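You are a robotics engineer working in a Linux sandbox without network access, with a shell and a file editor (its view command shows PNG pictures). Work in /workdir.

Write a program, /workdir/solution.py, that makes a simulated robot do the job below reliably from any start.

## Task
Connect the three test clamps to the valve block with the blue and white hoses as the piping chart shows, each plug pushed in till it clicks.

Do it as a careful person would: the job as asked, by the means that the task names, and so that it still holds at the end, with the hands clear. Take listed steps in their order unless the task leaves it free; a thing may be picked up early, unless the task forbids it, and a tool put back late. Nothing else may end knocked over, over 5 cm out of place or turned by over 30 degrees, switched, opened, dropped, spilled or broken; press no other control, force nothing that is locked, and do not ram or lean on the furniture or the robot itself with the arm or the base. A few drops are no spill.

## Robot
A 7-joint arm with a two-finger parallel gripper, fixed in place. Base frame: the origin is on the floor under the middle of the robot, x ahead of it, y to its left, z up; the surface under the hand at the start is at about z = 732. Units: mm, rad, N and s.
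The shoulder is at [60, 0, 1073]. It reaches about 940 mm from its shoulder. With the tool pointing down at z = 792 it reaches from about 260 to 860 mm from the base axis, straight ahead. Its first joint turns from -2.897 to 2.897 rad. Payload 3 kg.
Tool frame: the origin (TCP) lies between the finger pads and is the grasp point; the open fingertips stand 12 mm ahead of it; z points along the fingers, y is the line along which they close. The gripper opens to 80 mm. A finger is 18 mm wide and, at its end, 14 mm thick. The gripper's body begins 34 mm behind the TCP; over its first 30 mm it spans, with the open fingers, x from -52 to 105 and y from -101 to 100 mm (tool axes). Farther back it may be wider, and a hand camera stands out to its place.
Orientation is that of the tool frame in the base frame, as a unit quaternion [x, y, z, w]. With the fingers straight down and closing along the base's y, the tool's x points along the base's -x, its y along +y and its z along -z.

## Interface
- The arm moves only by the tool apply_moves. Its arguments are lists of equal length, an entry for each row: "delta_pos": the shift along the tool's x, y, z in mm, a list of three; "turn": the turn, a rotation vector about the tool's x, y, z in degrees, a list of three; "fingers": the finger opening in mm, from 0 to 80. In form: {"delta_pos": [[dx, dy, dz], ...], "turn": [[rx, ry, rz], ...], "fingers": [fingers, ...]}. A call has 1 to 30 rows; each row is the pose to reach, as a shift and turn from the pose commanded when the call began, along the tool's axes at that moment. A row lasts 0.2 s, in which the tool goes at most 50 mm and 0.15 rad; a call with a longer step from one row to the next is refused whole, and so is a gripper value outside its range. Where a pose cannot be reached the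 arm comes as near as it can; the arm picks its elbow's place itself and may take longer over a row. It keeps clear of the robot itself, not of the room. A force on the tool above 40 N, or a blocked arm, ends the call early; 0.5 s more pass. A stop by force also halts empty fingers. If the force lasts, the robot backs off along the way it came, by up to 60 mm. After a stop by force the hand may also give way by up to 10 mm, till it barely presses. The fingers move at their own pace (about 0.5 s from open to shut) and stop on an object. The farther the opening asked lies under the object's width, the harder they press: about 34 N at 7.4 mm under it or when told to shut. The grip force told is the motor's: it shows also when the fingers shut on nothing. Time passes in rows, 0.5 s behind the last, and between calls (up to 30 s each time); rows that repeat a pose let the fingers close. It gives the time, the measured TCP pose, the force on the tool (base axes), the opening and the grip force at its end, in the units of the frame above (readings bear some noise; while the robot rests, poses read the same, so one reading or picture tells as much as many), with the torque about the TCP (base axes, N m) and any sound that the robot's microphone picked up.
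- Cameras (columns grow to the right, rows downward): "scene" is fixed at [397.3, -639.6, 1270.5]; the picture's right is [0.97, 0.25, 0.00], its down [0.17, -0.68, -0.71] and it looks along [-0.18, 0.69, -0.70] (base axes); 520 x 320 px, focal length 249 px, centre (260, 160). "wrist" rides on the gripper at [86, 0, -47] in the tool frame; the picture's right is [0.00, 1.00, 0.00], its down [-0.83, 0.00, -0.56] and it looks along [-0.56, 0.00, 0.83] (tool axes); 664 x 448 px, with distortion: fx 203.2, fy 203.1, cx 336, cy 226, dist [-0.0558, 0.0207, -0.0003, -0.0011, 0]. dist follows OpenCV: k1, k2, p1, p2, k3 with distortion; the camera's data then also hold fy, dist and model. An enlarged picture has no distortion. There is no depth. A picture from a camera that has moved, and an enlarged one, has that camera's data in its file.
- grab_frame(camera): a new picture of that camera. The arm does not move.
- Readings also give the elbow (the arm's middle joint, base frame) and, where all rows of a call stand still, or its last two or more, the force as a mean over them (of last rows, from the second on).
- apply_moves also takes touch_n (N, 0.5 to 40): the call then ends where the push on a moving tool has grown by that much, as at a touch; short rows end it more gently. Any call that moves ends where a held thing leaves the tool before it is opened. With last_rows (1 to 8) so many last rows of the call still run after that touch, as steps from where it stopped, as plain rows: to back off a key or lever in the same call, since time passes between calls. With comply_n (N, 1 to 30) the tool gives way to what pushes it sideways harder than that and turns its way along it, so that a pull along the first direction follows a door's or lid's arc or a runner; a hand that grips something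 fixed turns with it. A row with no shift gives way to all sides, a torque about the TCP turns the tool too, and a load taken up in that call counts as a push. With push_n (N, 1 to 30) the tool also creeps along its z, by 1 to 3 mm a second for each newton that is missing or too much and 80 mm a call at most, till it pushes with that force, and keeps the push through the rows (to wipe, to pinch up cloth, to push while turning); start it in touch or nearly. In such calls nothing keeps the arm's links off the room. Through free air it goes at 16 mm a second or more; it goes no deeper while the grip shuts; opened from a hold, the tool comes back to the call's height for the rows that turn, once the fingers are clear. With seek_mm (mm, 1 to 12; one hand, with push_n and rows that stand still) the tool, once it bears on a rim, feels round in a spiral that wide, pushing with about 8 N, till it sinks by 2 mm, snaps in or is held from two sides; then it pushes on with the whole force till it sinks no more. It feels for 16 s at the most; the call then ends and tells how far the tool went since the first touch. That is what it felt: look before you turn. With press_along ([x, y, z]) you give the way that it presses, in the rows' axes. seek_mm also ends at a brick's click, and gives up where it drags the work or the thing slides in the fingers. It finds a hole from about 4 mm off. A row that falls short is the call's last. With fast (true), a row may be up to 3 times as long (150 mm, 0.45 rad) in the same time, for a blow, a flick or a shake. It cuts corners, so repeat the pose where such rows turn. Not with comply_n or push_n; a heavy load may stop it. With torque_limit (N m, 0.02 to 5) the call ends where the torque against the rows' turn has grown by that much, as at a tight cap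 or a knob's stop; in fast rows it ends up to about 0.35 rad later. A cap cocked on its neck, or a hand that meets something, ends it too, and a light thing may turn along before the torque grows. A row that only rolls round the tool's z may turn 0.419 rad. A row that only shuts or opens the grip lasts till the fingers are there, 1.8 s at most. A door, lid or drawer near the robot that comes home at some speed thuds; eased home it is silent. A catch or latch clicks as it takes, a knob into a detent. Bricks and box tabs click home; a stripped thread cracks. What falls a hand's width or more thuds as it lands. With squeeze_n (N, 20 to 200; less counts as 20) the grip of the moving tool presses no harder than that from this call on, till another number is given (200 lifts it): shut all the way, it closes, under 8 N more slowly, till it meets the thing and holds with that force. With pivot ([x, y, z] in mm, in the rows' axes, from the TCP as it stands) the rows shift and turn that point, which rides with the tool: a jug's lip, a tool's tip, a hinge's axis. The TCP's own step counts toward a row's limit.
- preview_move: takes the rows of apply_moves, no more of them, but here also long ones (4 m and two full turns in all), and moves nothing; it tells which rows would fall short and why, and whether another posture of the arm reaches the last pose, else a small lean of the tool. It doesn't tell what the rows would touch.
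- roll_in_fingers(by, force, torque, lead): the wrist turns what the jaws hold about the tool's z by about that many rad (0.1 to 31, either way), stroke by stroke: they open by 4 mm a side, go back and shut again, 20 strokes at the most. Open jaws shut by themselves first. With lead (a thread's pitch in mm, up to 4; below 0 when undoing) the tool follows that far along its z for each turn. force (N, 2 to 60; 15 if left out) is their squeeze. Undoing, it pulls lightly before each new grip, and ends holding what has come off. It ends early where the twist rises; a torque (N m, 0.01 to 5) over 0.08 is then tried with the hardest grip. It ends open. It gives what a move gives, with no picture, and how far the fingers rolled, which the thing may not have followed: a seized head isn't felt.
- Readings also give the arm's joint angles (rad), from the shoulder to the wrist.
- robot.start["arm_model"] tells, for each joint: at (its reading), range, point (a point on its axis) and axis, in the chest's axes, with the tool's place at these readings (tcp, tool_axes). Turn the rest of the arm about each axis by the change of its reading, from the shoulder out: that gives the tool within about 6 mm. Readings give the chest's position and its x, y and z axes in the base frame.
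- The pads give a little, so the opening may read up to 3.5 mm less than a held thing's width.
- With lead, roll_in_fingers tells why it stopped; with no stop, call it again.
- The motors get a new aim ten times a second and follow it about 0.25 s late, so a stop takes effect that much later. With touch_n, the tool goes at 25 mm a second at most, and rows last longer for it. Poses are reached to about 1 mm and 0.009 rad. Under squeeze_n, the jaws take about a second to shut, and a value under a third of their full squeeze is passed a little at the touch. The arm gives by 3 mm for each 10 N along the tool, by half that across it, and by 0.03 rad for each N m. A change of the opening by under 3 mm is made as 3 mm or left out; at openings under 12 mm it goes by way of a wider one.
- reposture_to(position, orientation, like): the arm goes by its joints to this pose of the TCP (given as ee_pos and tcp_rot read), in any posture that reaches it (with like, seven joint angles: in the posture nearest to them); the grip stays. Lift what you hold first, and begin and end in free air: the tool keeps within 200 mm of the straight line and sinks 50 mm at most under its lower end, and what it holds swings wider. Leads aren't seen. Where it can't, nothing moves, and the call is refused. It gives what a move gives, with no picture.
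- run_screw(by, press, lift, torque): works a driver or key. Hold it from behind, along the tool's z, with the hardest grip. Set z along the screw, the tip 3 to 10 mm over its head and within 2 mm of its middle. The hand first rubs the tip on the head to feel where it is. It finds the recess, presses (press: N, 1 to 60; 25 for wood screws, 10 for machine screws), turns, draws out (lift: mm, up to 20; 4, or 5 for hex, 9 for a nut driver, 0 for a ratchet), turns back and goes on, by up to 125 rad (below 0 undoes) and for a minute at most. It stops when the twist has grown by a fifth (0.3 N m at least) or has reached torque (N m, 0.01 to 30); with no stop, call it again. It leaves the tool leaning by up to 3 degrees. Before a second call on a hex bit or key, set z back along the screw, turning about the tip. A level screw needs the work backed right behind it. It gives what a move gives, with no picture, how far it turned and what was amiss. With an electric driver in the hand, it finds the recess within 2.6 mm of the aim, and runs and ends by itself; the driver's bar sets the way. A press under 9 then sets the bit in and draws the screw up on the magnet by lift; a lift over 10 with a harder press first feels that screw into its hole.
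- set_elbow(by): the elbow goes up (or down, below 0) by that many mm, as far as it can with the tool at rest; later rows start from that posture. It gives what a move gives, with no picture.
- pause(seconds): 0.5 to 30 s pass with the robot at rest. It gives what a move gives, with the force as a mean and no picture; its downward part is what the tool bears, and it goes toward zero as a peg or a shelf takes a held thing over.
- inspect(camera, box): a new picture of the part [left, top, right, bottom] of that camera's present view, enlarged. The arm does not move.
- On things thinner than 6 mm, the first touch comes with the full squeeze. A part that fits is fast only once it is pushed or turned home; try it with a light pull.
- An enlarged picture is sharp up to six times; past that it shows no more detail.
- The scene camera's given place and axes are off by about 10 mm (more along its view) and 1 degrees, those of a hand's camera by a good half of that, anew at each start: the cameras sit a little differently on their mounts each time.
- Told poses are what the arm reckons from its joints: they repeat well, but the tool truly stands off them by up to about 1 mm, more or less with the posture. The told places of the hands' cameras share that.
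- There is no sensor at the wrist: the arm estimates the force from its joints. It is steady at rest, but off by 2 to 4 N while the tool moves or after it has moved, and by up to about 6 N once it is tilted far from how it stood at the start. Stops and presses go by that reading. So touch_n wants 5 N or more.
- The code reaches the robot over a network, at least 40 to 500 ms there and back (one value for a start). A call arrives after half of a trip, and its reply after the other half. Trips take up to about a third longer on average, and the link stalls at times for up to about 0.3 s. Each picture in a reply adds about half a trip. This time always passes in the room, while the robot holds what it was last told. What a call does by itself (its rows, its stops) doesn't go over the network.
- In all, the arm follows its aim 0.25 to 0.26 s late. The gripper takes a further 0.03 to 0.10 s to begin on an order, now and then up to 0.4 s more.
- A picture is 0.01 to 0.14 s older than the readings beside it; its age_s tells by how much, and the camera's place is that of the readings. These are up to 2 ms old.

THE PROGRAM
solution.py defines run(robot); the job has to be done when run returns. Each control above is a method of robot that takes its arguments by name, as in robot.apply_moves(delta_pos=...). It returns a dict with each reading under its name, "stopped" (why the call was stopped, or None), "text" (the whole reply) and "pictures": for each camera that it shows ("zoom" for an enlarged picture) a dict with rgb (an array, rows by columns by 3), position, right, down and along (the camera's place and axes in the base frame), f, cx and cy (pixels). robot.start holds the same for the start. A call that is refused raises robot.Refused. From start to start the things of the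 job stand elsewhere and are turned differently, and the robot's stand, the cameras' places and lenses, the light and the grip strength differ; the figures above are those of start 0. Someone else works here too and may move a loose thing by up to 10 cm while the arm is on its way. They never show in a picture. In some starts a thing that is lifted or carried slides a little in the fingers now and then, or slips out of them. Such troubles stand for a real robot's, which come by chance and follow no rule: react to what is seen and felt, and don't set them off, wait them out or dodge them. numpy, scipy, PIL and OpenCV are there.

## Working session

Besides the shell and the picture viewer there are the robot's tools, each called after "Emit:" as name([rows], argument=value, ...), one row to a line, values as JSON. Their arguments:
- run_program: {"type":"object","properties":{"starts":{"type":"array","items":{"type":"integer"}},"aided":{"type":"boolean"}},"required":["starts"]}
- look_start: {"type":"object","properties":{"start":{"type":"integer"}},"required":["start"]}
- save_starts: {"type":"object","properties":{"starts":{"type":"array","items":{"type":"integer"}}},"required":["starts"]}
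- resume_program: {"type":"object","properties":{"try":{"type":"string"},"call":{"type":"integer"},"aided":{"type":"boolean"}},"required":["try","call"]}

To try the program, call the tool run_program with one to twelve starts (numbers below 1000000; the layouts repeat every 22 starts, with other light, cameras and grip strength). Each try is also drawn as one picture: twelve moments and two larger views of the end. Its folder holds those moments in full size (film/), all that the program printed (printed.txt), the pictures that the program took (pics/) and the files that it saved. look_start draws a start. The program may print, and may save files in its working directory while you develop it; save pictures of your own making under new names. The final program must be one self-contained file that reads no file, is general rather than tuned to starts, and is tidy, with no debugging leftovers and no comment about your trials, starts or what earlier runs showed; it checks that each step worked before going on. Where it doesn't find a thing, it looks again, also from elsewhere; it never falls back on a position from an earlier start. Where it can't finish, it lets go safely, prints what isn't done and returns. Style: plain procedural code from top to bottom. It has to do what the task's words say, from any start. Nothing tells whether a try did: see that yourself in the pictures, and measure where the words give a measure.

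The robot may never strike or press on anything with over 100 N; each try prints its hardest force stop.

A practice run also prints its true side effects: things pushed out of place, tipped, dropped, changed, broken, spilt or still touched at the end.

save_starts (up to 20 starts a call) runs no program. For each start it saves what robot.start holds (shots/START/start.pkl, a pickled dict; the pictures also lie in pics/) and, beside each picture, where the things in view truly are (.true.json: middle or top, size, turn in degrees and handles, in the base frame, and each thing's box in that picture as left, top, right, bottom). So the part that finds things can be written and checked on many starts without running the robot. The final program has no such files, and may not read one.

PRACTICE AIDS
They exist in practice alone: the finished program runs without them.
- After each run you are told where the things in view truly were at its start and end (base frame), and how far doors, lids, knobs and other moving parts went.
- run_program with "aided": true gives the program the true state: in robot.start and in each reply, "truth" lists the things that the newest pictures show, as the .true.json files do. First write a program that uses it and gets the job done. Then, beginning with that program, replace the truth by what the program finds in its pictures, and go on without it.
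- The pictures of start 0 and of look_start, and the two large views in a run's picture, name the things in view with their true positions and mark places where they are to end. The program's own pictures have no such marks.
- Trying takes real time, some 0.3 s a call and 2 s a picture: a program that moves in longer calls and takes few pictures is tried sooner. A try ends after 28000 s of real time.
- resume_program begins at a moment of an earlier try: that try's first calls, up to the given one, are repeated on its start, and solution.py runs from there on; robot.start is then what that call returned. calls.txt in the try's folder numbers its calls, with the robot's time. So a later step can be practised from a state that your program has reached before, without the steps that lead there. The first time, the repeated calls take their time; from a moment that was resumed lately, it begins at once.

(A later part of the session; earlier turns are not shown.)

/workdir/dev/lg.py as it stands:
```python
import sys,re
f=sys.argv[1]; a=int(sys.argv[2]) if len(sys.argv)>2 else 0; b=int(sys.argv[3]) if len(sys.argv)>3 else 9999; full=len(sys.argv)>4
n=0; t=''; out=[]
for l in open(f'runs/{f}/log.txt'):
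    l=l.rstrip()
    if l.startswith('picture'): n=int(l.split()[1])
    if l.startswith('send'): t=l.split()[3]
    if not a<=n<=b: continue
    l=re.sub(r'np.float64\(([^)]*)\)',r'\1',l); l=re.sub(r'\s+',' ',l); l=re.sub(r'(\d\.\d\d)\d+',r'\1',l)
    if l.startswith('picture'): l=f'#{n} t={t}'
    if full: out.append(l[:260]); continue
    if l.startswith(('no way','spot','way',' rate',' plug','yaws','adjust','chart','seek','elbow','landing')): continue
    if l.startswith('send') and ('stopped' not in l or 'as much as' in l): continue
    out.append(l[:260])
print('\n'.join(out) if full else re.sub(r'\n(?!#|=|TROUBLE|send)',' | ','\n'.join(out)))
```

View /workdir/runs/021_start1/film.png

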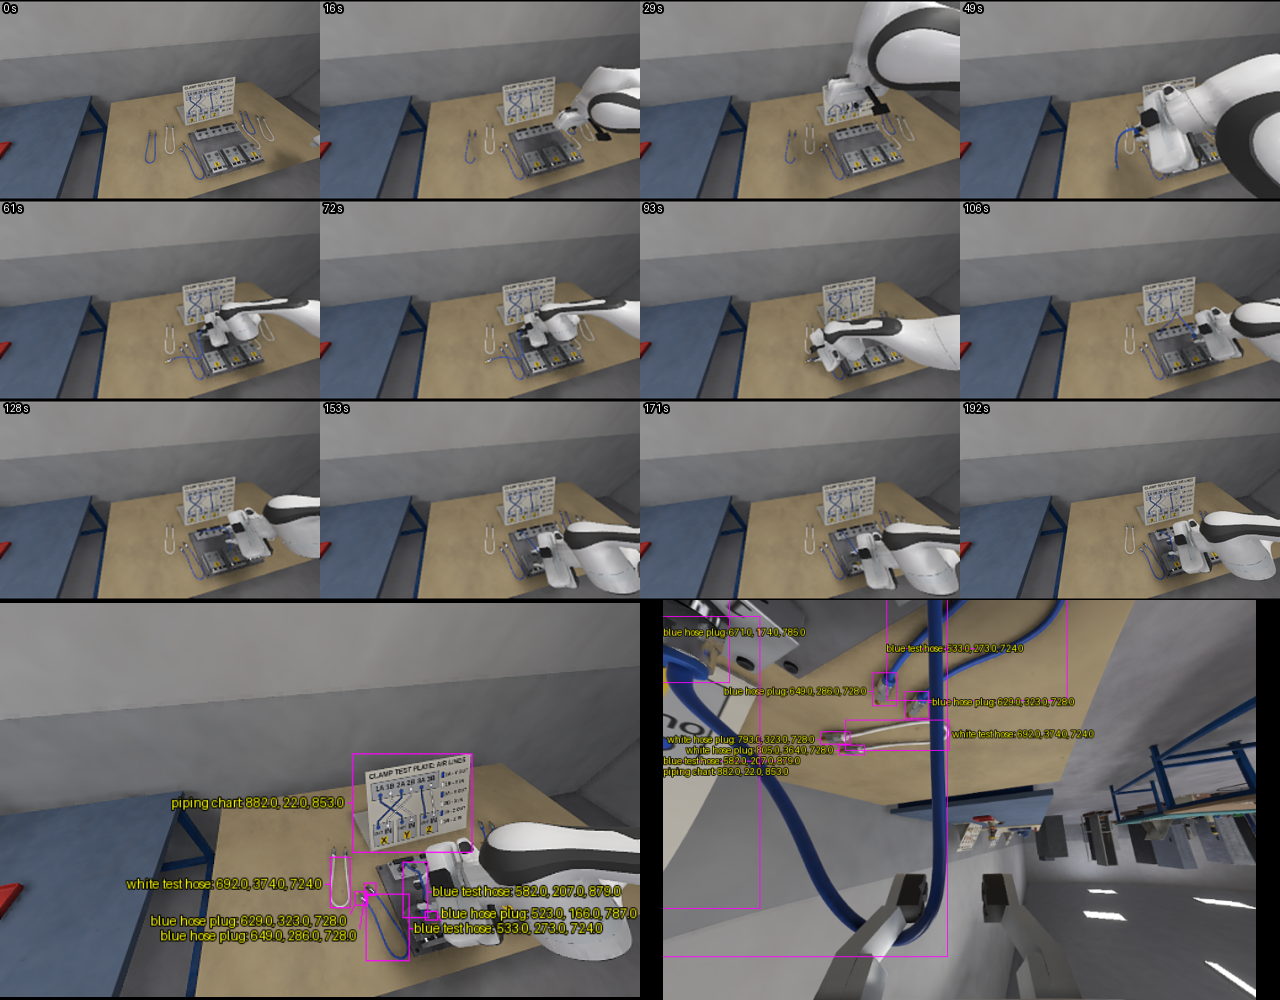

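```bash
cd /workdir && grep -n -o -E "^send [0-9]+ t [0-9.]+|pop.*|snap.*" runs/021_start1/log.txt | grep -B1 -E "pop|snap"; tail -8 runs/021_start1/log.txt | cut -c1-200; python3 dev/lg.py 021_start0 6 40 | cut -c1-420;  python3 -c "
from PIL import Image
import glob
fs=sorted(glob.glob('runs/021_start1/film/*.png'))[7:]
out=Image.new('RGB',(1500,300))
for k,f in enumerate(fs):
    im=Image.open(f); W,H=im.size
    out.paste(im.crop((int(W*.55),int(H*.42),int(W*.55)+int(H*.5),int(H*.92))).resize((300,300),Image.LANCZOS),(300*k,0))
out.save('v/a.png')"
```

```text
63:send 8 t 69.2
63:snap
64:snap
--
100:send 8 t 115.4
100:snap
101:snap
--
140:send 13 t 189.0
140:pop
send 3 t 177.1 to [ 517.36  237.28  881.35 -111.81  -43.33   -2.55] err [-0.66  1.22  2.25] F [-0.2   0.59  1.08] w 29.4 q [ 0.07  0.2   0.37  2.44  1.64  0.45 -2.29]  
HOOKED [ 3.6  -0.9  -1.2   0.06  0.27 -0.18] [ 3.8  -1.49 -2.28] [0.12 0.28 0.06] [ 25.12 -22.95  56.86] [ 3800. -1490. -2280.]
send 17 t 183.0 to [ 582.53  211.73  985.3  -111.81  -43.33   -2.55] err [ -0.83   0.77 -44.6 ] F [ 1.  -1.  -6.9] w 29.7 q [ 0.03  0.17  0.29  2.32  1.29  0.56 -1.98] stopped in row 14: the force on 
send 3 t 185.4 to [ 586.1   207.59  921.82 -111.85  -42.9    -2.84] err [0.5  0.81 2.18] F [-0.54  1.23 -0.06] w 29.4 q [ 0.02  0.21  0.29  2.3   1.33  0.54 -2.05]  
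HOOKED [ 1.7  -1.9  -7.3   0.15  0.18 -0.3 ] [ 2.24 -3.13 -7.24] [ 0.1   0.18 -0.23] [30.09 -3.11 10.65] [-33.39   7.71   0.  ]
send 13 t 189.0 to [ 517.89  223.34  985.3  -111.85  -42.9    -2.84] err [ 11.61  -2.34 -51.2 ] F [ 0.4  0.1 -0.9] w 29.5 q [ 0.05  0.07  0.33  2.46  1.45  0.53 -2.08] stopped in row 8: the force on t
send 3 t 191.4 to [ 540.1   237.96  934.1  -111.67  -42.93   -2.15] err [0.5  0.54 0.9 ] F [ 0.58  1.34 -0.73] w 29.4 q [ 0.07  0.11  0.35  2.41  1.44  0.5  -2.05]  
HOOKED [ 0.5   0.8   0.   -0.02  0.02 -0.26] [-0.08 -0.54  0.73] [-0.13  0.12 -0.06] [ -66.43 -119.99  -96.04] [ -80. -540.  730.]
#6 t=20.5
===== 1A Y OUT blue
#7 t=24.9
#8 t=34.8 | close [ 0.66 0.79 -0. ] 0.0 3.19 | took high 2.9 width 14.4
#9 t=40.2 | held 38.4 -0.3 -5.9 (-11.2) clear 0.84 width 14.4
#10 t=50.8 | held 39.3 -0.1 -11.2 (-11.2) clear 0.82 width 14.4 | depth 4.0 | depth 9.8 [-3. -1. 14.] | depth 11.1 [-1. 0. 17.] | depth 14.7 [ 1. -0. 11.] snap
#11 t=78.6
#12 t=84.2 | close [-0.78 -0.44 -0. ] 0.0 3.28 | took high 0.3 width 14.4
#13 t=89.7 | held 38.0 0.1 -4.6 (-8.6) clear 0.76 width 14.4
#14 t=96.6 | held 39.5 -0.2 -8.6 (-8.6) clear 0.84 width 14.4 | depth 4.2 | depth 10.0 [-3. 0. 19.] | depth 14.6 [-1. -1. 8.] snap
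===== 1B Y IN white
#15 t=122.2
#16 t=130.8 | close [ 1.21 1.04 -0. ] 3.0 3.26 | took high 0.3 width 14.4
#17 t=136.2 | held 38.0 -0.2 -3.3 (-8.6) clear 0.87 width 14.4
#18 t=146.2 | held 38.9 0.1 -10.6 (-8.6) clear 0.83 width 14.4 | depth 4.3 | depth 9.6 [-4. 0. 16.] | depth 10.3 [-2. 1. 18.] | depth 14.7 [ 0. -1. 11.] snap | HOOKED [-0.3 -0.9 0.5 0.07 -0.15 -0.06] [ 0.93 -0.9 0.36] [0.08 0.22 0.01] [-48.88 10.81 153.28] [ 930. -900. 360.]
#19 t=179.7
#20 t=185.1 | close [-0.55 0.03 -0. ] 0.0 3.31 | took high -0.1 width 14.4
#21 t=190.6 | held 36.1 -0.1 -4.7 (-8.2) clear 0.76 width 14.4
#22 t=199.1 | held 37.3 -0.4 -10.2 (-8.2) clear 0.86 width 14.4 | depth 0.3 | depth 9.1 moved [-0.09 0.08] | depth 10.4 [-4. 2. 19.] | depth 14.4 [ 0. 1. 10.] snap | HOOKED [ 2.9 -3.6 -6.4 -0.2 0.03 -0.11] [ 2.46 -1.97 -8.03] [-0.31 0.26 -0.09] [30.44 36.43 0.39] [-30.56 -36.33 0. ] | HOOKED [ 6.5 2.3 -4.2 -0.22 0.01 -0.08] [ 5.44 1.59 -6.48] [ 0.11 0.24 -0.06] [19.7 -5.21 15.26] [-32.51 1.47 -0. ] | HOOKED [ 6. -1.6
TROUBLE the hand is caught in a hose | HOOKED [ 5.8 -2.8 -4.7 -0.09 0.2 -0.03] [ 5.24 -1.78 -6.83] [0.04 0.38 0.04] [32.67 -6.25 26.69] [-53.14 13.2 0. ] | HOOKED [ 6.4 -2. -5.7 -0.11 0.03 -0.23] [ 5.43 -2.98 -7.84] [ 0.14 0.32 -0.15] [29.61 -2.84 21.58] [-44.56 11.04 0. ] | HOOKED [ 7.8 -1.5 -5.1 -0.13 -0.06 -0.24] [ 7. -1.93 -6.56] [ 0.16 0.22 -0.07] [16.48 -5.84 19.31] [-37.08 11.52 0. ] | HOOKED [ 8. -2. -4.5 -0.
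```

View /workdir/runs/021_start0/film.png

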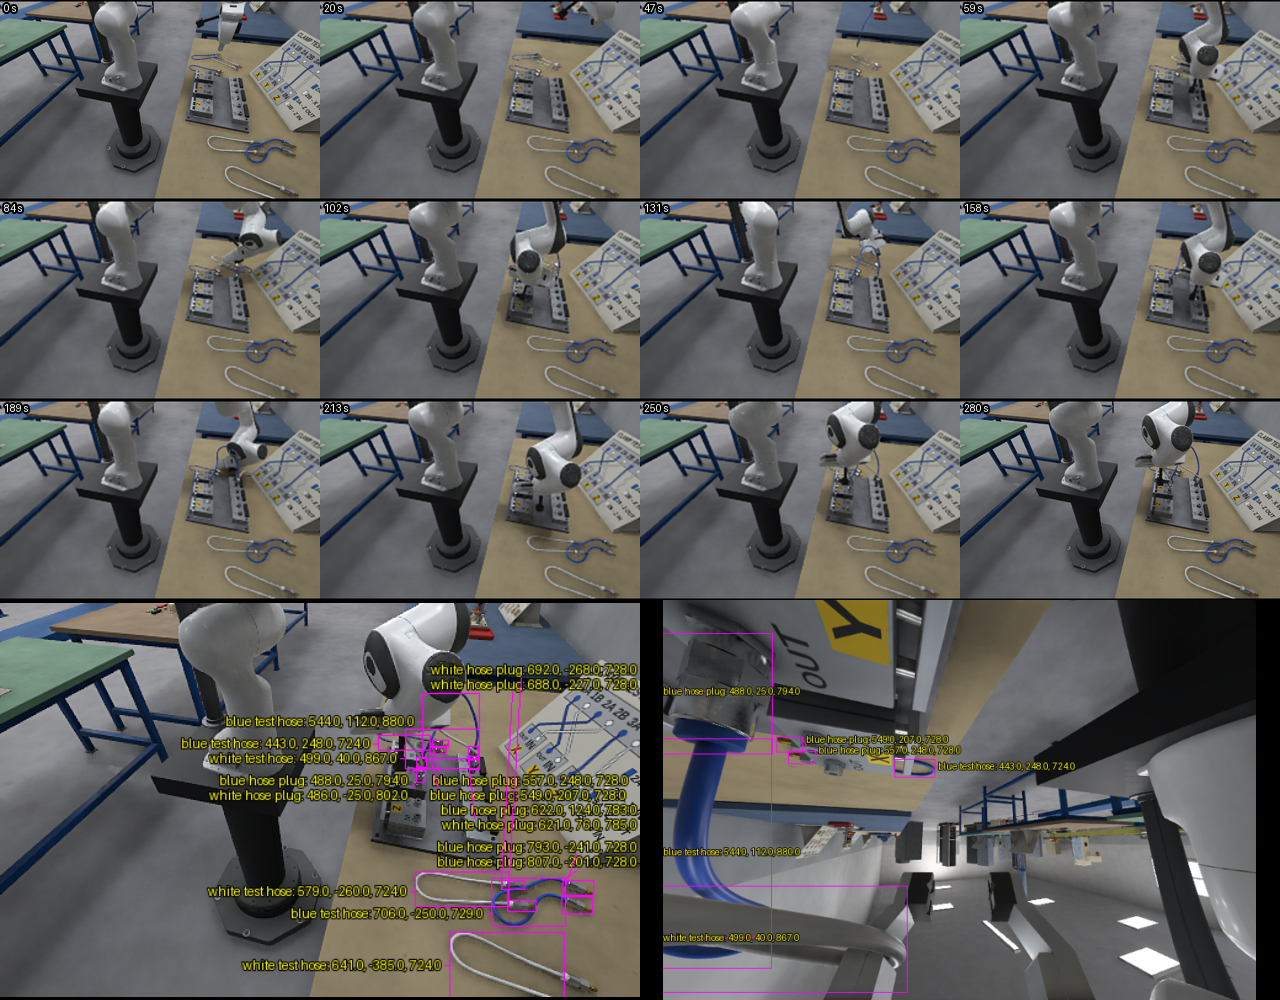

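```bash
cd /workdir && python3 dev/lg.py 021_start5 6 13 f | grep -v "^send" | cut -c1-200 | head -70
```

```text
#6 t=20.3
chart [0.98, 0.97, 1.0, 1.0, 1.0, 1.0] 0.58
===== 1A Y OUT blue
way 0 of 12 cost 1.2 step 0.23 margin 0.33 ends [0.18 0.28 0.51 1.57 0.11 1.62 0.69]
elbow 26.4 [0.6 0.25 0.02 1.57 0.22 1.64 0.6 ] [-0.16 0.14 -0.42] None
#7 t=24.7
 plug white [197.84 336.86 8. ] yaw -40 score 3.0 len 375 True inf
 plug white [172.3 304.17 8. ] yaw -39 score 3.0 len 375 True inf
 plug blue [ 90.89 418.69 8. ] yaw 11 score 2.9 len 365 True inf
 plug blue [202.8 123.96 8. ] yaw 14 score 2.9 len 365 True inf
 plug blue [ 83.85 459.9 8. ] yaw 10 score 2.9 len 365 True inf
 plug blue [192.56 164.44 8. ] yaw 14 score 2.8 len 370 True inf
 rate [ 90.89 418.69 8. ] room 115.7 clutter 0.23 0
 rate [202.8 123.96 8. ] room -17.4 clutter 0.00 0
 rate [ 83.85 459.9 8. ] room 157.6 clutter 0.00 0
 rate [192.56 164.44 8. ] room -17.4 clutter 0.00 0
way 12 of 24 cost 2.8 step 0.17 margin 0.86 ends [ 0.91 0.87 0.12 1.75 -1.77 0.65 -0.77]
#8 t=35.0
close [1.05 0.66 0. ] 0.0 3.21
took high 0.1 width 14.4
#9 t=40.5
held 38.0 0.8 -2.1 (-8.4) clear 0.80 width 14.4
landing 115.0 [1.06 1.1 1.08 1.05 1.03 0.99 1. 1.02 1.06 1.13 0.93]
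yaws 1A [[255.0, 8.1, 0.0], [240.0, 9.1, 0.8], [300.0, 9.1, 2.2], [315.0, 9.1, 3.0]]
way 0 of 96 cost 4.4 step 0.24 margin 0.42 ends [ 0.23 0.34 0.16 2.48 1.86 0.56 -2.71]
#10 t=51.3
held 39.8 -0.2 -10.4 (-8.4) clear 0.80 width 14.4
depth 0.6
seek 59.2 [0. 0. 0.] [-1.93 -0.26 8.88] : [4.71, -0.87] | the tool went since the first touch: [0.3, 0.7, -9.0] | chest position: [-0.1, 0.1, 1072.9] | chest axes: [[1.0, 0.0, 0.00], [0.0, 1.0, 0.0], 
depth 9.3 moved [-0.02 0.67]
depth 9.9 [-2. 1. 16.]
depth 14.4 [ 0. 2. 10.] snap
way 8 of 24 cost 2.6 step 0.38 margin 0.57 ends [0.29 0.26 0.39 1.57 0.14 1.62 0.66]
#11 t=81.6
 plug white [198.08 337.03 8. ] yaw -40 score 3.1 len 375 True inf
 plug white [172.37 304.29 8. ] yaw -40 score 3.0 len 370 True inf
 plug blue [203.2 124.34 8. ] yaw 14 score 2.9 len 365 True 188.33
 plug blue [192.89 164.72 8. ] yaw 14 score 2.9 len 320 True 346.66
 plug blue [-43.18 322.15 8. ] yaw 148 score 2.8 len 370 True inf
way 0 of 12 cost 1.0 step 0.11 margin 1.01 ends [-0.21 -0.04 -0.11 1.94 -0.12 1.62 -0.3 ]
#12 t=88.6
 plug white [ 196.72 -187.89 8. ] yaw -32 score 3.0 len 370 True inf
 plug white [ 53.38 -465.97 8. ] yaw 21 score 2.9 len 370 True inf
 plug white [ 174.87 -223.51 8. ] yaw -32 score 2.9 len 375 True inf
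 plug white [ 39.44 -426.46 8. ] yaw 21 score 2.9 len 370 True inf
 plug blue [ 64.25 -353.63 8. ] yaw -12 score 2.8 len 370 True inf
 plug blue [ 73.29 -312.71 8. ] yaw -12 score 2.8 len 370 True inf
way 3 of 12 cost 1.0 step 0.08 margin 1.04 ends [0.34 0.31 0.37 1.49 0.06 1.56 0.7 ]
#13 t=95.7
 plug white [197.9 336.89 8. ] yaw -40 score 3.0 len 370 True inf
 plug white [172.21 304.05 8. ] yaw -40 score 2.9 len 375 True inf
 plug blue [-43.58 322.33 8. ] yaw 148 score 2.8 len 360 True inf
 plug blue [202.82 124.18 8. ] yaw 14 score 2.8 len 360 True 140.0
 plug blue [192.38 164.63 8. ] yaw 14 score 2.7 len 315 True 151.66
way 1 of 12 cost 1.1 step 0.07 margin 1.19 ends [-0.27 0.2 -0.12 1.63 -0.12 1.67 -0.38]
```

View /workdir/runs/021_start5/film.png

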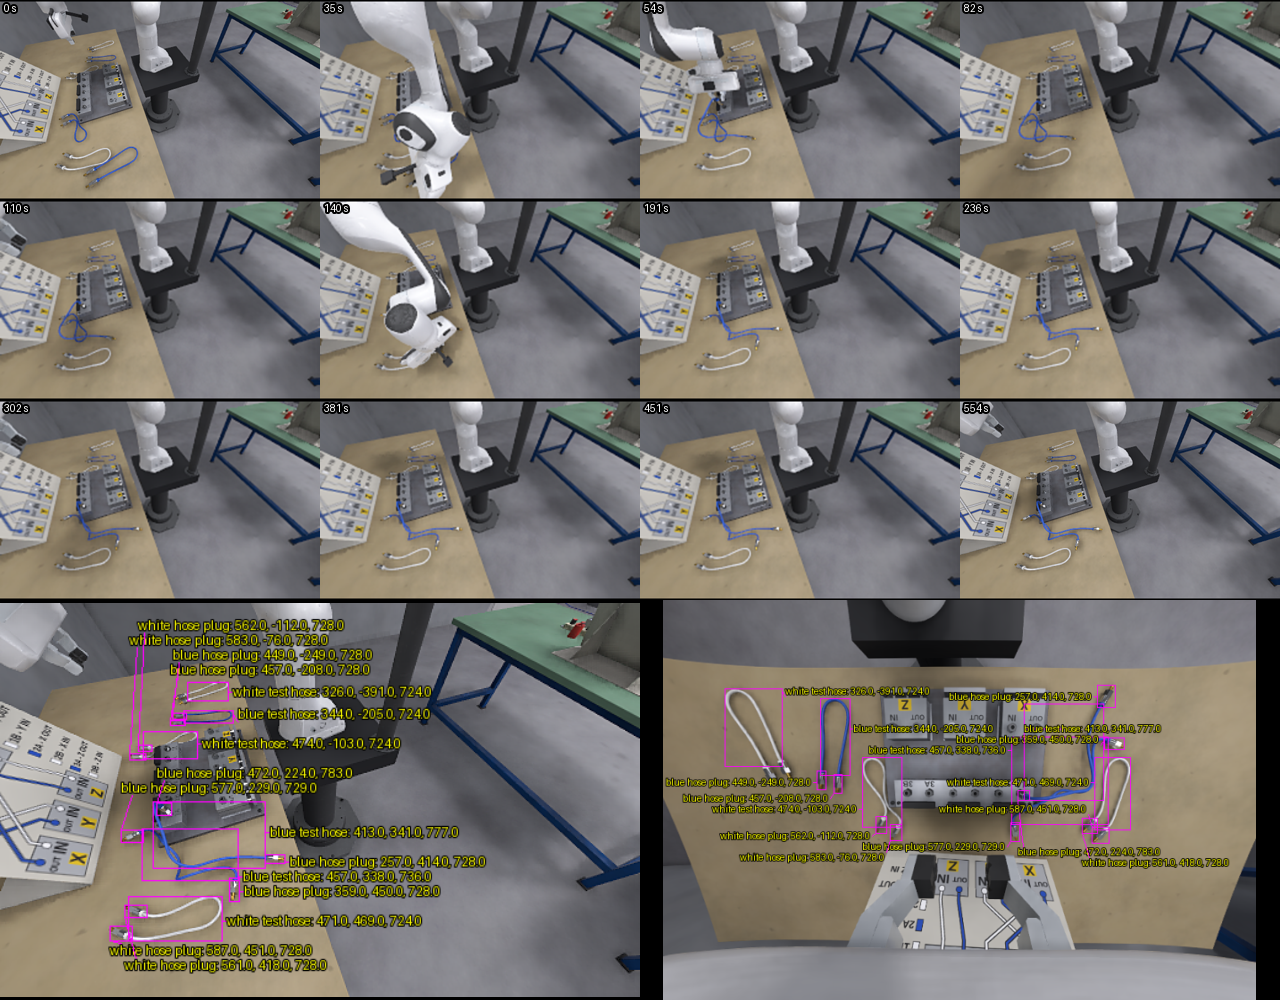

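```bash
cd /workdir && python3 dev/lg.py 021_start8 6 50 | cut -c1-330
```

```text
#6 t=25.8
===== 1A Y OUT blue
#7 t=31.4
#8 t=43.4 | close [0.18 0.55 0. ] 0.0 3.22 | took high 1.1 width 14.4
#9 t=50.5 | held 35.4 0.2 -5.4 (-9.4) clear 0.83 width 14.3
#10 t=61.9 | held 36.2 -0.4 -11.4 (-9.4) clear 0.84 width 14.2 | depth 3.7 | depth 9.0 moved [ 3.37 -2.89] | depth 9.0 [-0. 2. 13.] | depth 10.6 [ 0. 1. 14.] | depth 11.6 [ 1. 1. 17.] | depth 12.1 [-1. 1. 19.] | depth 15.4 [ 0. 1. 10.] snap
#11 t=107.8 | aside [ 79.39 369.67 15. ] 111.22 0.05 to [ 10. 380. 18.]
send 10 t 120.6 to [616.64 380.16 738.79 102.32 0. 0. ] err [ 61.26 -10.16 66.61] F [-0.1 -2.4 0.3] w 0.0 q [ 0.56 0.87 -0.03 1.46 0.03 0.81 1.75] stopped in row 4: the held thing left the tool; the commanded pose is now the measured one
TROUBLE the hose could not be moved aside
#12 t=129.4 | aside [ 91.41 356.41 15. ] 110.22 0.59 to [ 25. 380. 18.]
TROUBLE the hose could not be moved aside
#13 t=151.5 | aside [100.53 333.81 13. ] 289.72 1.73 to [ 40. 380. 16.]
TROUBLE the hose could not be moved aside
#14 t=175.2 | aside [119.52 307.82 13. ] 314.72 1.96 to [ 40. 380. 16.]
#15 t=198.2
#16 t=204.8 | close [ 0.67 -0.56 0. ] -2.0 3.27
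TROUBLE the fingers met something beside the plug
#17 t=219.1
#18 t=225.1 | close [-0.4 -0.38 0. ] -1.0 3.27
TROUBLE the fingers met something beside the plug
#19 t=239.7 | aside [ 27.38 402.87 15. ] 114.22 0.05 to [ -5. 350. 18.]
#20 t=261.0 | aside [ 80.12 247.5 15. ] 177.22 0.05 to [ 40. 380. 18.]
#21 t=284.9
#22 t=292.2 | close [0.83 0.9 0. ] -1.0 3.08 | took high 3.7 width 14.5
#23 t=299.1 | held 38.6 1.2 -10.5 (-12.0) clear 0.85 width 14.5
#24 t=308.7 | held 39.6 0.5 -13.0 (-12.0) clear 0.85 width 14.6 | depth 1.1 | depth 7.6 moved [-0.69 -1.42] | depth 9.0 [-1. 3. 28.] | depth 9.2 [-1. 1. 31.] | depth 9.5 [-0. 2. 34.] | depth 10.2 [-1. 1. 36.] | depth 10.4 [-0. 1. 36.]
#25 t=348.8 | held 38.1 0.1 -12.7 (-12.7) clear 0.84 width 14.6 | depth 4.6 | depth 8.4 [-2. 4. 22.] | depth 8.5 [-2. 3. 27.] | depth 8.5 [-0. 0. 29.] | depth 8.6 [-1. 0. 33.] | depth 8.7 [-1. 0. 35.]
#26 t=370.5 | held 38.0 -0.1 -12.7 (-12.7) clear 0.83 width 14.6 | depth 4.4 | depth 8.1 [-2. 3. 22.] | depth 8.2 [-1. 2. 25.] | depth 8.3 [-0. 1. 28.] | depth 8.3 [-1. 2. 31.] | depth 8.4 [-2. -0. 34.] | HOOKED [ 2.4 3.7 4.4 -0.31 0.19 0.15] [1.29 2.13 4.19] [-0.08 0.09 0.07] [ -9.6 -17.91 12.06] [1290. 2130. 4190.]
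TROUBLE the plug did not click into port Y OUT
#27 t=422.4
#28 t=429.1 | close [-1.06 -0.87 0. ] -1.0 3.12 | took high 2.4 width 15.7
#29 t=435.9 | held 38.3 1.2 -2.7 (-10.7) clear 0.84 width 14.5
#30 t=443.3 | held 39.5 0.2 -8.7 (-10.7) clear 0.83 width 14.5 | depth 2.9 | depth 5.7 moved [10.34 -2.2 ] | depth 9.8 [10. -9. 22.] | depth 11.1 [ 3. -9. 24.] | depth 12.4 [ 0. -9. 26.] | depth 15.4 [ 0. -11. 21.] | depth 16.4 [ 0. -8. 22.]
#31 t=478.6 | held 27.4 -0.5 -23.3 (-9.3) clear 0.50 width 14.6
TROUBLE the plug does not sit well in the fingers
#32 t=502.7
#33 t=508.6 | close [-0.41 -0.99 0. ] 0.0 3.30 | took high 0.0 width 14.4
#34 t=515.4 | held 38.7 1.1 -4.6 (-8.3) clear 0.79 width 14.3
#35 t=522.9 | held 40.2 -0.0 -10.3 (-8.3) clear 0.84 width 14.3 | depth 4.4 | depth 10.6 [-1. 1. 13.] | depth 11.3 [-0. 2. 14.] | depth 15.1 [1. 2. 9.] snap
===== 1B Y IN white
#36 t=553.7
#37 t=559.7
#38 t=568.3 | close [ 1.67 -1. 0. ] -3.0 3.29 | took high -0.6 width 14.6
#39 t=575.2 | held 38.5 0.8 -3.7 (-7.7) clear 0.81 width 14.2
#40 t=590.2 | held 39.1 0.1 -7.7 (-7.7) clear 0.82 width 13.9 | depth 3.6 | depth 9.5 moved [4.88 0.6 ] | depth 9.6 [-5. 1. 12.] | depth 10.5 [-1. 2. 12.] | depth 11.3 [-1. 1. 15.] | depth 11.6 [-1. 1. 17.] | depth 11.7 [-2. -0. 18.]
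#41 t=620.9 | held 37.8 -0.1 -13.7 (-7.7) clear 0.81 width 13.9 | depth 4.9 | depth 8.9 [-4. 2. 14.] | depth 10.0 [-4. 2. 15.] | depth 11.2 [-0. -1. 14.] | depth 11.7 [-2. 2. 17.] | depth 12.0 [-1. 1. 17.]
#42 t=643.5 | held 36.6 -0.6 -14.4 (-11.9) clear 0.80 width 13.9 | depth 4.2 | depth 10.0 [-4. -1. 14.] | depth 11.0 [-0. 2. 13.] | depth 11.8 [ 0. 1. 15.] | depth 15.1 [-1. 0. 11.] snap
#43 t=676.8
#44 t=683.2 | close [ 1.75 1.17 -0. ] -15.0 2.57 | took high 2.6 width 14.5
#45 t=690.1 | held 45.2 1.8 -3.7 (-10.9) clear 0.82 width 14.4
TROUBLE the plug does not sit well in the fingers
#46 t=707.2
#47 t=713.4 | close [-2.63 0.07 0. ] -2.0 3.21 | took high 1.8 width 17.0
#48 t=720.9 | held 32.4 0.4 3.9 (-10.1) clear 0.80 width 17.0
TROUBLE the plug does not sit well in the fingers
#49 t=738.2
#50 t=744.5 | close [-0.01 0.2 0. ] -2.0 3.32 | took high 2.1 width 14.6
```

```bash
cd /workdir && cat dev/mv.py; python3 dev/lg.py 021_start8 11 18 f | cut -c1-200 | grep -v "^way\|^ plug white"; python3 dev/mv.py v/a.png 4 0.55 runs/021_start8/v0{11,14,15,16,22,24,25,30}.pkl
```

```text
import sys,pickle,cv2,numpy as np,re
out,cols,sc=sys.argv[1],int(sys.argv[2]),float(sys.argv[3]); ims=[]
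for f in sys.argv[4:]:
    im=cv2.imread(f) if f.endswith('png') else pickle.load(open(f,'rb'))[0]['rgb'][...,::-1]
    im=cv2.resize(im,None,fx=sc,fy=sc,interpolation=cv2.INTER_AREA if sc<1 else cv2.INTER_CUBIC)
    cv2.putText(im,re.sub(r'.*start|\.p..','',f),(3,14),0,.5,(0,255,255),1); ims.append(im)
h=max(i.shape[0] for i in ims); w=max(i.shape[1] for i in ims)
M=np.zeros((h*-(-len(ims)//cols),w*cols,3),np.uint8)
for k,i in enumerate(ims): M[k//cols*h:k//cols*h+i.shape[0],k%cols*w:k%cols*w+i.shape[1]]=i
cv2.imwrite(out,M)
#11 t=107.8
 plug blue [109.96 203.72 8. ] yaw -3 score 3.0 len 370 True inf
 plug blue [112.26 245.89 8. ] yaw -3 score 2.9 len 370 True inf
 plug blue [ 67.81 399.5 8. ] yaw 111 score 2.6 len 130 False inf
 rate [ 67.81 399.5 8. ] room -10.8 clutter 0.07 0
spot [ 10. 380. 16.3] 0.10
aside [ 79.39 369.67 15. ] 111.22 0.05 to [ 10. 380. 18.]
send 21 t 115.3 to [685.99 369.55 760.79 111. 0. 0. ] err [-0.39 -0.45 -0.69] F [ 0.8 -1.8 1.3] w 39.1 q [ 0.55 0.98 -0.02 1.37 0.02 0.79 1.73]
send 4 t 117.2 to [685.99 369.55 735.79 111. 0. 0. ] err [-0.59 -0.55 -0.89] F [-2.5 -1.6 -0.4] w 39.1 q [ 0.55 1.03 -0.02 1.35 0.02 0.76 1.72]
send 3 t 118.9 to [685.99 369.55 735.79 111. 0. 0. ] err [-0.59 -0.45 -0.59] F [-2.39 -1.73 -0.22] w 16.9 q [ 0.55 1.03 -0.02 1.35 0.02 0.76 1.72]
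send 10 t 120.6 to [616.64 380.16 738.79 102.32 0. 0. ] err [ 61.26 -10.16 66.61] F [-0.1 -2.4 0.3] w 0.0 q [ 0.56 0.87 -0.03 1.46 0.03 0.81 1.75] stopped in row 4: the held thing left the tool; the c
TROUBLE the hose could not be moved aside
send 3 t 123.7 to [677.9 370. 805.4 109.95 0.1 -0.35] err [0.1 0.1 0. ] F [-0.35 -2.56 0.13] w 29.0 q [ 0.56 0.87 -0.03 1.45 0.03 0.81 1.75]
send 2 t 125.0 to [677.9 370. 810.79 109.95 0.1 -0.35] err [-0.3 0.1 -0.09] F [ 1.4 -0.8 -1.1] w 29.0 q [ 0.56 0.86 -0.03 1.46 0.03 0.82 1.75]
send 17 t 129.4 to [ 627.7 234.16 1138.95 179.77 10.61 0. ] err [0.5 0.34 0.15] F [-0.26 -1.5 0.92] w 29.0 q [0.21 0.3 0.19 1.48 0.02 1.54 0.4 ]
#12 t=129.4
 plug blue [109.98 204.16 8. ] yaw -2 score 2.9 len 370 True inf
 plug blue [112.05 246.02 8. ] yaw -3 score 2.9 len 370 True inf
 plug blue [ 80.34 386.44 8. ] yaw 110 score 2.8 len 130 False inf
 rate [ 80.34 386.44 8. ] room -17.9 clutter 0.23 1
spot [ 25. 380. 16.3] 0.09
aside [ 91.41 356.41 15. ] 110.22 0.59 to [ 25. 380. 18.]
send 21 t 136.7 to [697.95 356.25 760.79 110. 0. 0. ] err [-0.15 -0.05 -0.09] F [-0.1 -0.4 1.6] w 39.0 q [ 0.55 0.99 -0.05 1.35 0.06 0.8 1.7 ]
send 4 t 138.6 to [697.95 356.25 735.79 110. 0. 0. ] err [ 0.65 0.15 12.01] F [ 0.4 -1.8 1. ] w 39.1 q [ 0.55 1.03 -0.05 1.33 0.06 0.79 1.7 ] stopped in row 4: the force on the tool changed by as much
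send 3 t 140.3 to [698.6 356.4 747.8 110.36 -0.07 0.09] err [-0.3 -0.5 0.6] F [ 1. -2.13 1.5 ] w 0.0 q [ 0.55 1.02 -0.05 1.33 0.07 0.79 1.69]
TROUBLE the hose could not be moved aside
send 3 t 143.4 to [698.6 356.4 747.8 110.36 -0.07 0.09] err [-0.3 -0.6 0.2] F [ 1.07 -2.25 1.8 ] w 28.9 q [ 0.55 1.02 -0.05 1.33 0.06 0.79 1.69]
send 8 t 147.1 to [698.6 356.4 810.79 110.36 -0.07 0.09] err [-0.9 -0.6 -0.49] F [-0.5 -1.1 0.1] w 29.0 q [ 0.56 0.9 -0.06 1.39 0.06 0.86 1.7 ]
send 17 t 151.5 to [ 627.7 234.16 1138.95 179.77 10.61 0. ] err [-1.4 -0.46 -0.15] F [-0.85 -0.47 0.28] w 29.0 q [0.24 0.29 0.15 1.49 0.03 1.54 0.4 ]
#13 t=151.5
 plug blue [112.14 245.8 8. ] yaw -3 score 2.9 len 370 True inf
 plug blue [110.4 203.79 8. ] yaw -3 score 2.9 len 370 True inf
 plug blue [ 82.76 391.12 8. ] yaw 107 score 2.6 len 135 False inf
 rate [ 82.76 391.12 8. ] room -15.5 clutter 0.13 0
spot [ 40. 380. 16.3] 0.20
aside [100.53 333.81 13. ] 289.72 1.73 to [ 40. 380. 16.]
send 24 t 159.5 to [706.99 333.61 758.79 289.5 0. 0. ] err [-0.69 -0.31 -0.79] F [-0.1 -0.8 2.7] w 39.0 q [ 0.21 1.03 0.36 1.36 -0.42 0.83 -1.22]
send 4 t 161.3 to [706.99 333.61 733.79 289.5 0. 0. ] err [-0.19 -0.01 14.41] F [-0.7 -1.5 2.4] w 39.1 q [ 0.21 1.06 0.35 1.34 -0.42 0.82 -1.22] stopped in row 4: the force on the tool changed by as m
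send 3 t 163.0 to [706.8 333.6 748.2 -70.78 -0. 0. ] err [ 0. 0. -0.1] F [-0.53 -1.49 0.62] w 0.0 q [ 0.21 1.05 0.35 1.34 -0.42 0.82 -1.22]
TROUBLE the hose could not be moved aside
send 3 t 166.1 to [706.8 333.6 748.2 -70.78 -0. 0. ] err [ 0. 0. -0.1] F [-0.62 -1.48 0.56] w 29.0 q [ 0.21 1.05 0.35 1.34 -0.42 0.82 -1.22]
send 8 t 169.7 to [706.8 333.6 810.79 -70.78 0. 0. ] err [-0.8 -0.9 0.01] F [-0.6 -2.1 -0.2] w 29.0 q [ 0.18 0.93 0.38 1.4 -0.39 0.89 -1.23]
send 23 t 175.2 to [ 627.7 234.16 1138.95 -180.23 10.61 0. ] err [-0.9 -1.06 -0.75] F [ 0.29 -1.51 0.51] w 29.0 q [0.26 0.29 0.13 1.48 0.03 1.54 0.39]
#14 t=175.2
 plug blue [109.87 203.77 8. ] yaw -3 score 2.9 len 370 True inf
 plug blue [111.92 245.65 8. ] yaw -3 score 2.9 len 370 True inf
 plug blue [ 96.82 363.36 8. ] yaw 112 score 2.7 len 110 False inf
 rate [ 96.82 363.36 8. ] room -31.9 clutter 0.06 2
spot [ 40. 380. 16.3] 0.25
aside [119.52 307.82 13. ] 314.72 1.96 to [ 40. 380. 16.]
send 24 t 183.1 to [725.87 307.55 758.79 -45.5 0. 0. ] err [-0.57 -0.05 -0.69] F [ 1. -0.4 0.5] w 39.0 q [ 0.14 1.06 0.39 1.31 -0.46 0.85 -1.69]
send 4 t 185.0 to [725.87 307.55 733.79 -45.5 0. 0. ] err [-0.07 0.05 -0.89] F [-0.3 0.4 1.5] w 39.0 q [ 0.15 1.11 0.38 1.28 -0.47 0.83 -1.69]
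send 3 t 186.7 to [725.87 307.55 733.79 -45.5 0. 0. ] err [ 0.03 -0.15 -0.79] F [-0.31 0.35 1.35] w 4.3 q [ 0.15 1.11 0.38 1.28 -0.47 0.83 -1.69]
send 12 t 190.0 to [646.64 380.04 736.79 295.79 0. 0. ] err [-0.74 0.16 -0.39] F [ 0.9 -1.6 0.9] w 4.3 q [ 0.29 0.99 0.34 1.5 -0.43 0.72 -1.21]
send 3 t 191.5 to [646.64 380.04 736.79 295.79 0. 0. ] err [-0.74 0.06 -0.39] F [ 0.99 -1.52 0.95] w 29.3 q [ 0.29 0.99 0.34 1.5 -0.43 0.72 -1.21]
send 2 t 192.8 to [646.64 380.04 796.79 295.79 0. 0. ] err [-1.04 -0.14 -1.19] F [ 0.2 -2.5 -0.9] w 29.3 q [ 0.26 0.87 0.37 1.55 -0.4 0.79 -1.22]
send 22 t 198.2 to [ 627.2 256.48 1152.88 179.77 0.68 0. ] err [-0.9 -0.38 -0.68] F [ 0.23 -0.22 0.05] w 29.3 q [ 0.29 0.2 0.15 1.6 -0.02 1.35 0.44]
#15 t=198.2
 plug blue [ 11.42 428.06 8. ] yaw 114 score 2.7 len 345 False inf
 plug blue [111.9 245.95 8. ] yaw -3 score 2.7 len 370 True 23.33
 plug blue [109.98 204.03 8. ] yaw -3 score 2.6 len 370 True 15.0
 rate [ 11.42 428.06 8. ] room 29.1 clutter 0.00 0
send 17 t 204.8 to [642.04 374.77 792.09 114. 47. 0. ] err [-0.54 -0.27 -0.49] F [ 0. 0.1 -0.4] w 29.3 q [0.19 0.92 0.28 1.54 0.79 0.93 0.96]
#16 t=204.8
close [ 0.67 -0.56 0. ] -2.0 3.27
send 1 t 206.7 to [633.48 391.99 757.09 112.67 47. 0. ] err [-0.18 -0.59 -0.59] F [ 0.7 -0.1 -0.8] w 29.3 q [0.22 0.99 0.29 1.51 0.81 0.86 0.95]
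send 3 t 208.4 to [633.48 391.99 737.09 112.67 47. 0. ] err [ 0.12 -0.49 10.11] F [-0.5 -0.3 3.5] w 29.3 q [0.23 1.01 0.28 1.5 0.8 0.85 0.95] stopped in row 3: the force on the tool changed by as much
TROUBLE the fingers met something beside the plug
send 3 t 211.3 to [633.6 391.5 747.2 112.85 46.51 0.04] err [0.1 0. 0.3] F [-0.43 0.43 2.84] w 29.3 q [0.23 1.01 0.28 1.5 0.8 0.85 0.95]
send 8 t 214.9 to [633.6 391.5 810.79 112.85 46.51 0.04] err [-0.2 -0.6 -0.59] F [-0.3 1.3 0. ] w 29.3 q [0.21 0.87 0.29 1.57 0.8 0.9 1. ]
send 16 t 219.1 to [ 627.7 234.16 1138.95 179.77 10.61 0. ] err [ 0.1 -3.56 -1.75] F [-0.94 -0.66 0.11] w 29.3 q [0.21 0.29 0.18 1.49 0.03 1.53 0.39]
#17 t=219.1
 plug blue [ 17.27 430.01 8. ] yaw 110 score 2.7 len 330 False inf
 plug blue [113.68 245.8 8. ] yaw -3 score 2.7 len 375 True 40.0
 plug blue [110.12 203.94 8. ] yaw -3 score 2.7 len 370 True 21.66
 rate [ 17.27 430.01 8. ] room 29.6 clutter 0.00 1
send 17 t 225.1 to [644.11 375.17 792.09 110. 47. 0. ] err [-0.41 -0.77 -0.79] F [ 0.1 -2.2 -0.7] w 29.3 q [0.18 0.91 0.29 1.57 0.84 0.87 0.97]
#18 t=225.1
close [-0.4 -0.38 0. ] -1.0 3.27
send 2 t 227.1 to [636.04 393.49 757.09 109. 47. 0. ] err [-0.54 0.11 -0.59] F [-1.4 0.1 0.1] w 29.3 q [0.21 0.98 0.3 1.54 0.86 0.81 0.95]
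send 3 t 228.9 to [636.04 393.49 737.09 109. 47. 0. ] err [-0.14 0.21 9.21] F [-1. -0.5 6. ] w 29.3 q [0.22 1. 0.3 1.52 0.86 0.79 0.96] stopped in row 3: the force on the tool changed by as much as wa
TROUBLE the fingers met something beside the plug
send 3 t 231.8 to [635.9 393.7 746.3 108.62 47.03 -0.03] err [-0.4 -0.1 0.2] F [-1.62 -0.66 3.89] w 29.3 q [0.22 1. 0.3 1.52 0.86 0.79 0.95]
send 8 t 235.6 to [635.9 393.7 810.79 108.62 47.03 -0.03] err [-0.7 -0.7 -0.69] F [ 0.7 0.3 -1.3] w 29.3 q [0.2 0.86 0.31 1.61 0.86 0.84 1. ]
send 16 t 239.7 to [ 627.7 234.16 1138.95 179.77 10.61 0. ] err [ 0.9 -3.36 -1.55] F [ 1.17 -0.46 0.45] w 29.3 q [0.21 0.29 0.19 1.48 0.02 1.54 0.38]
```

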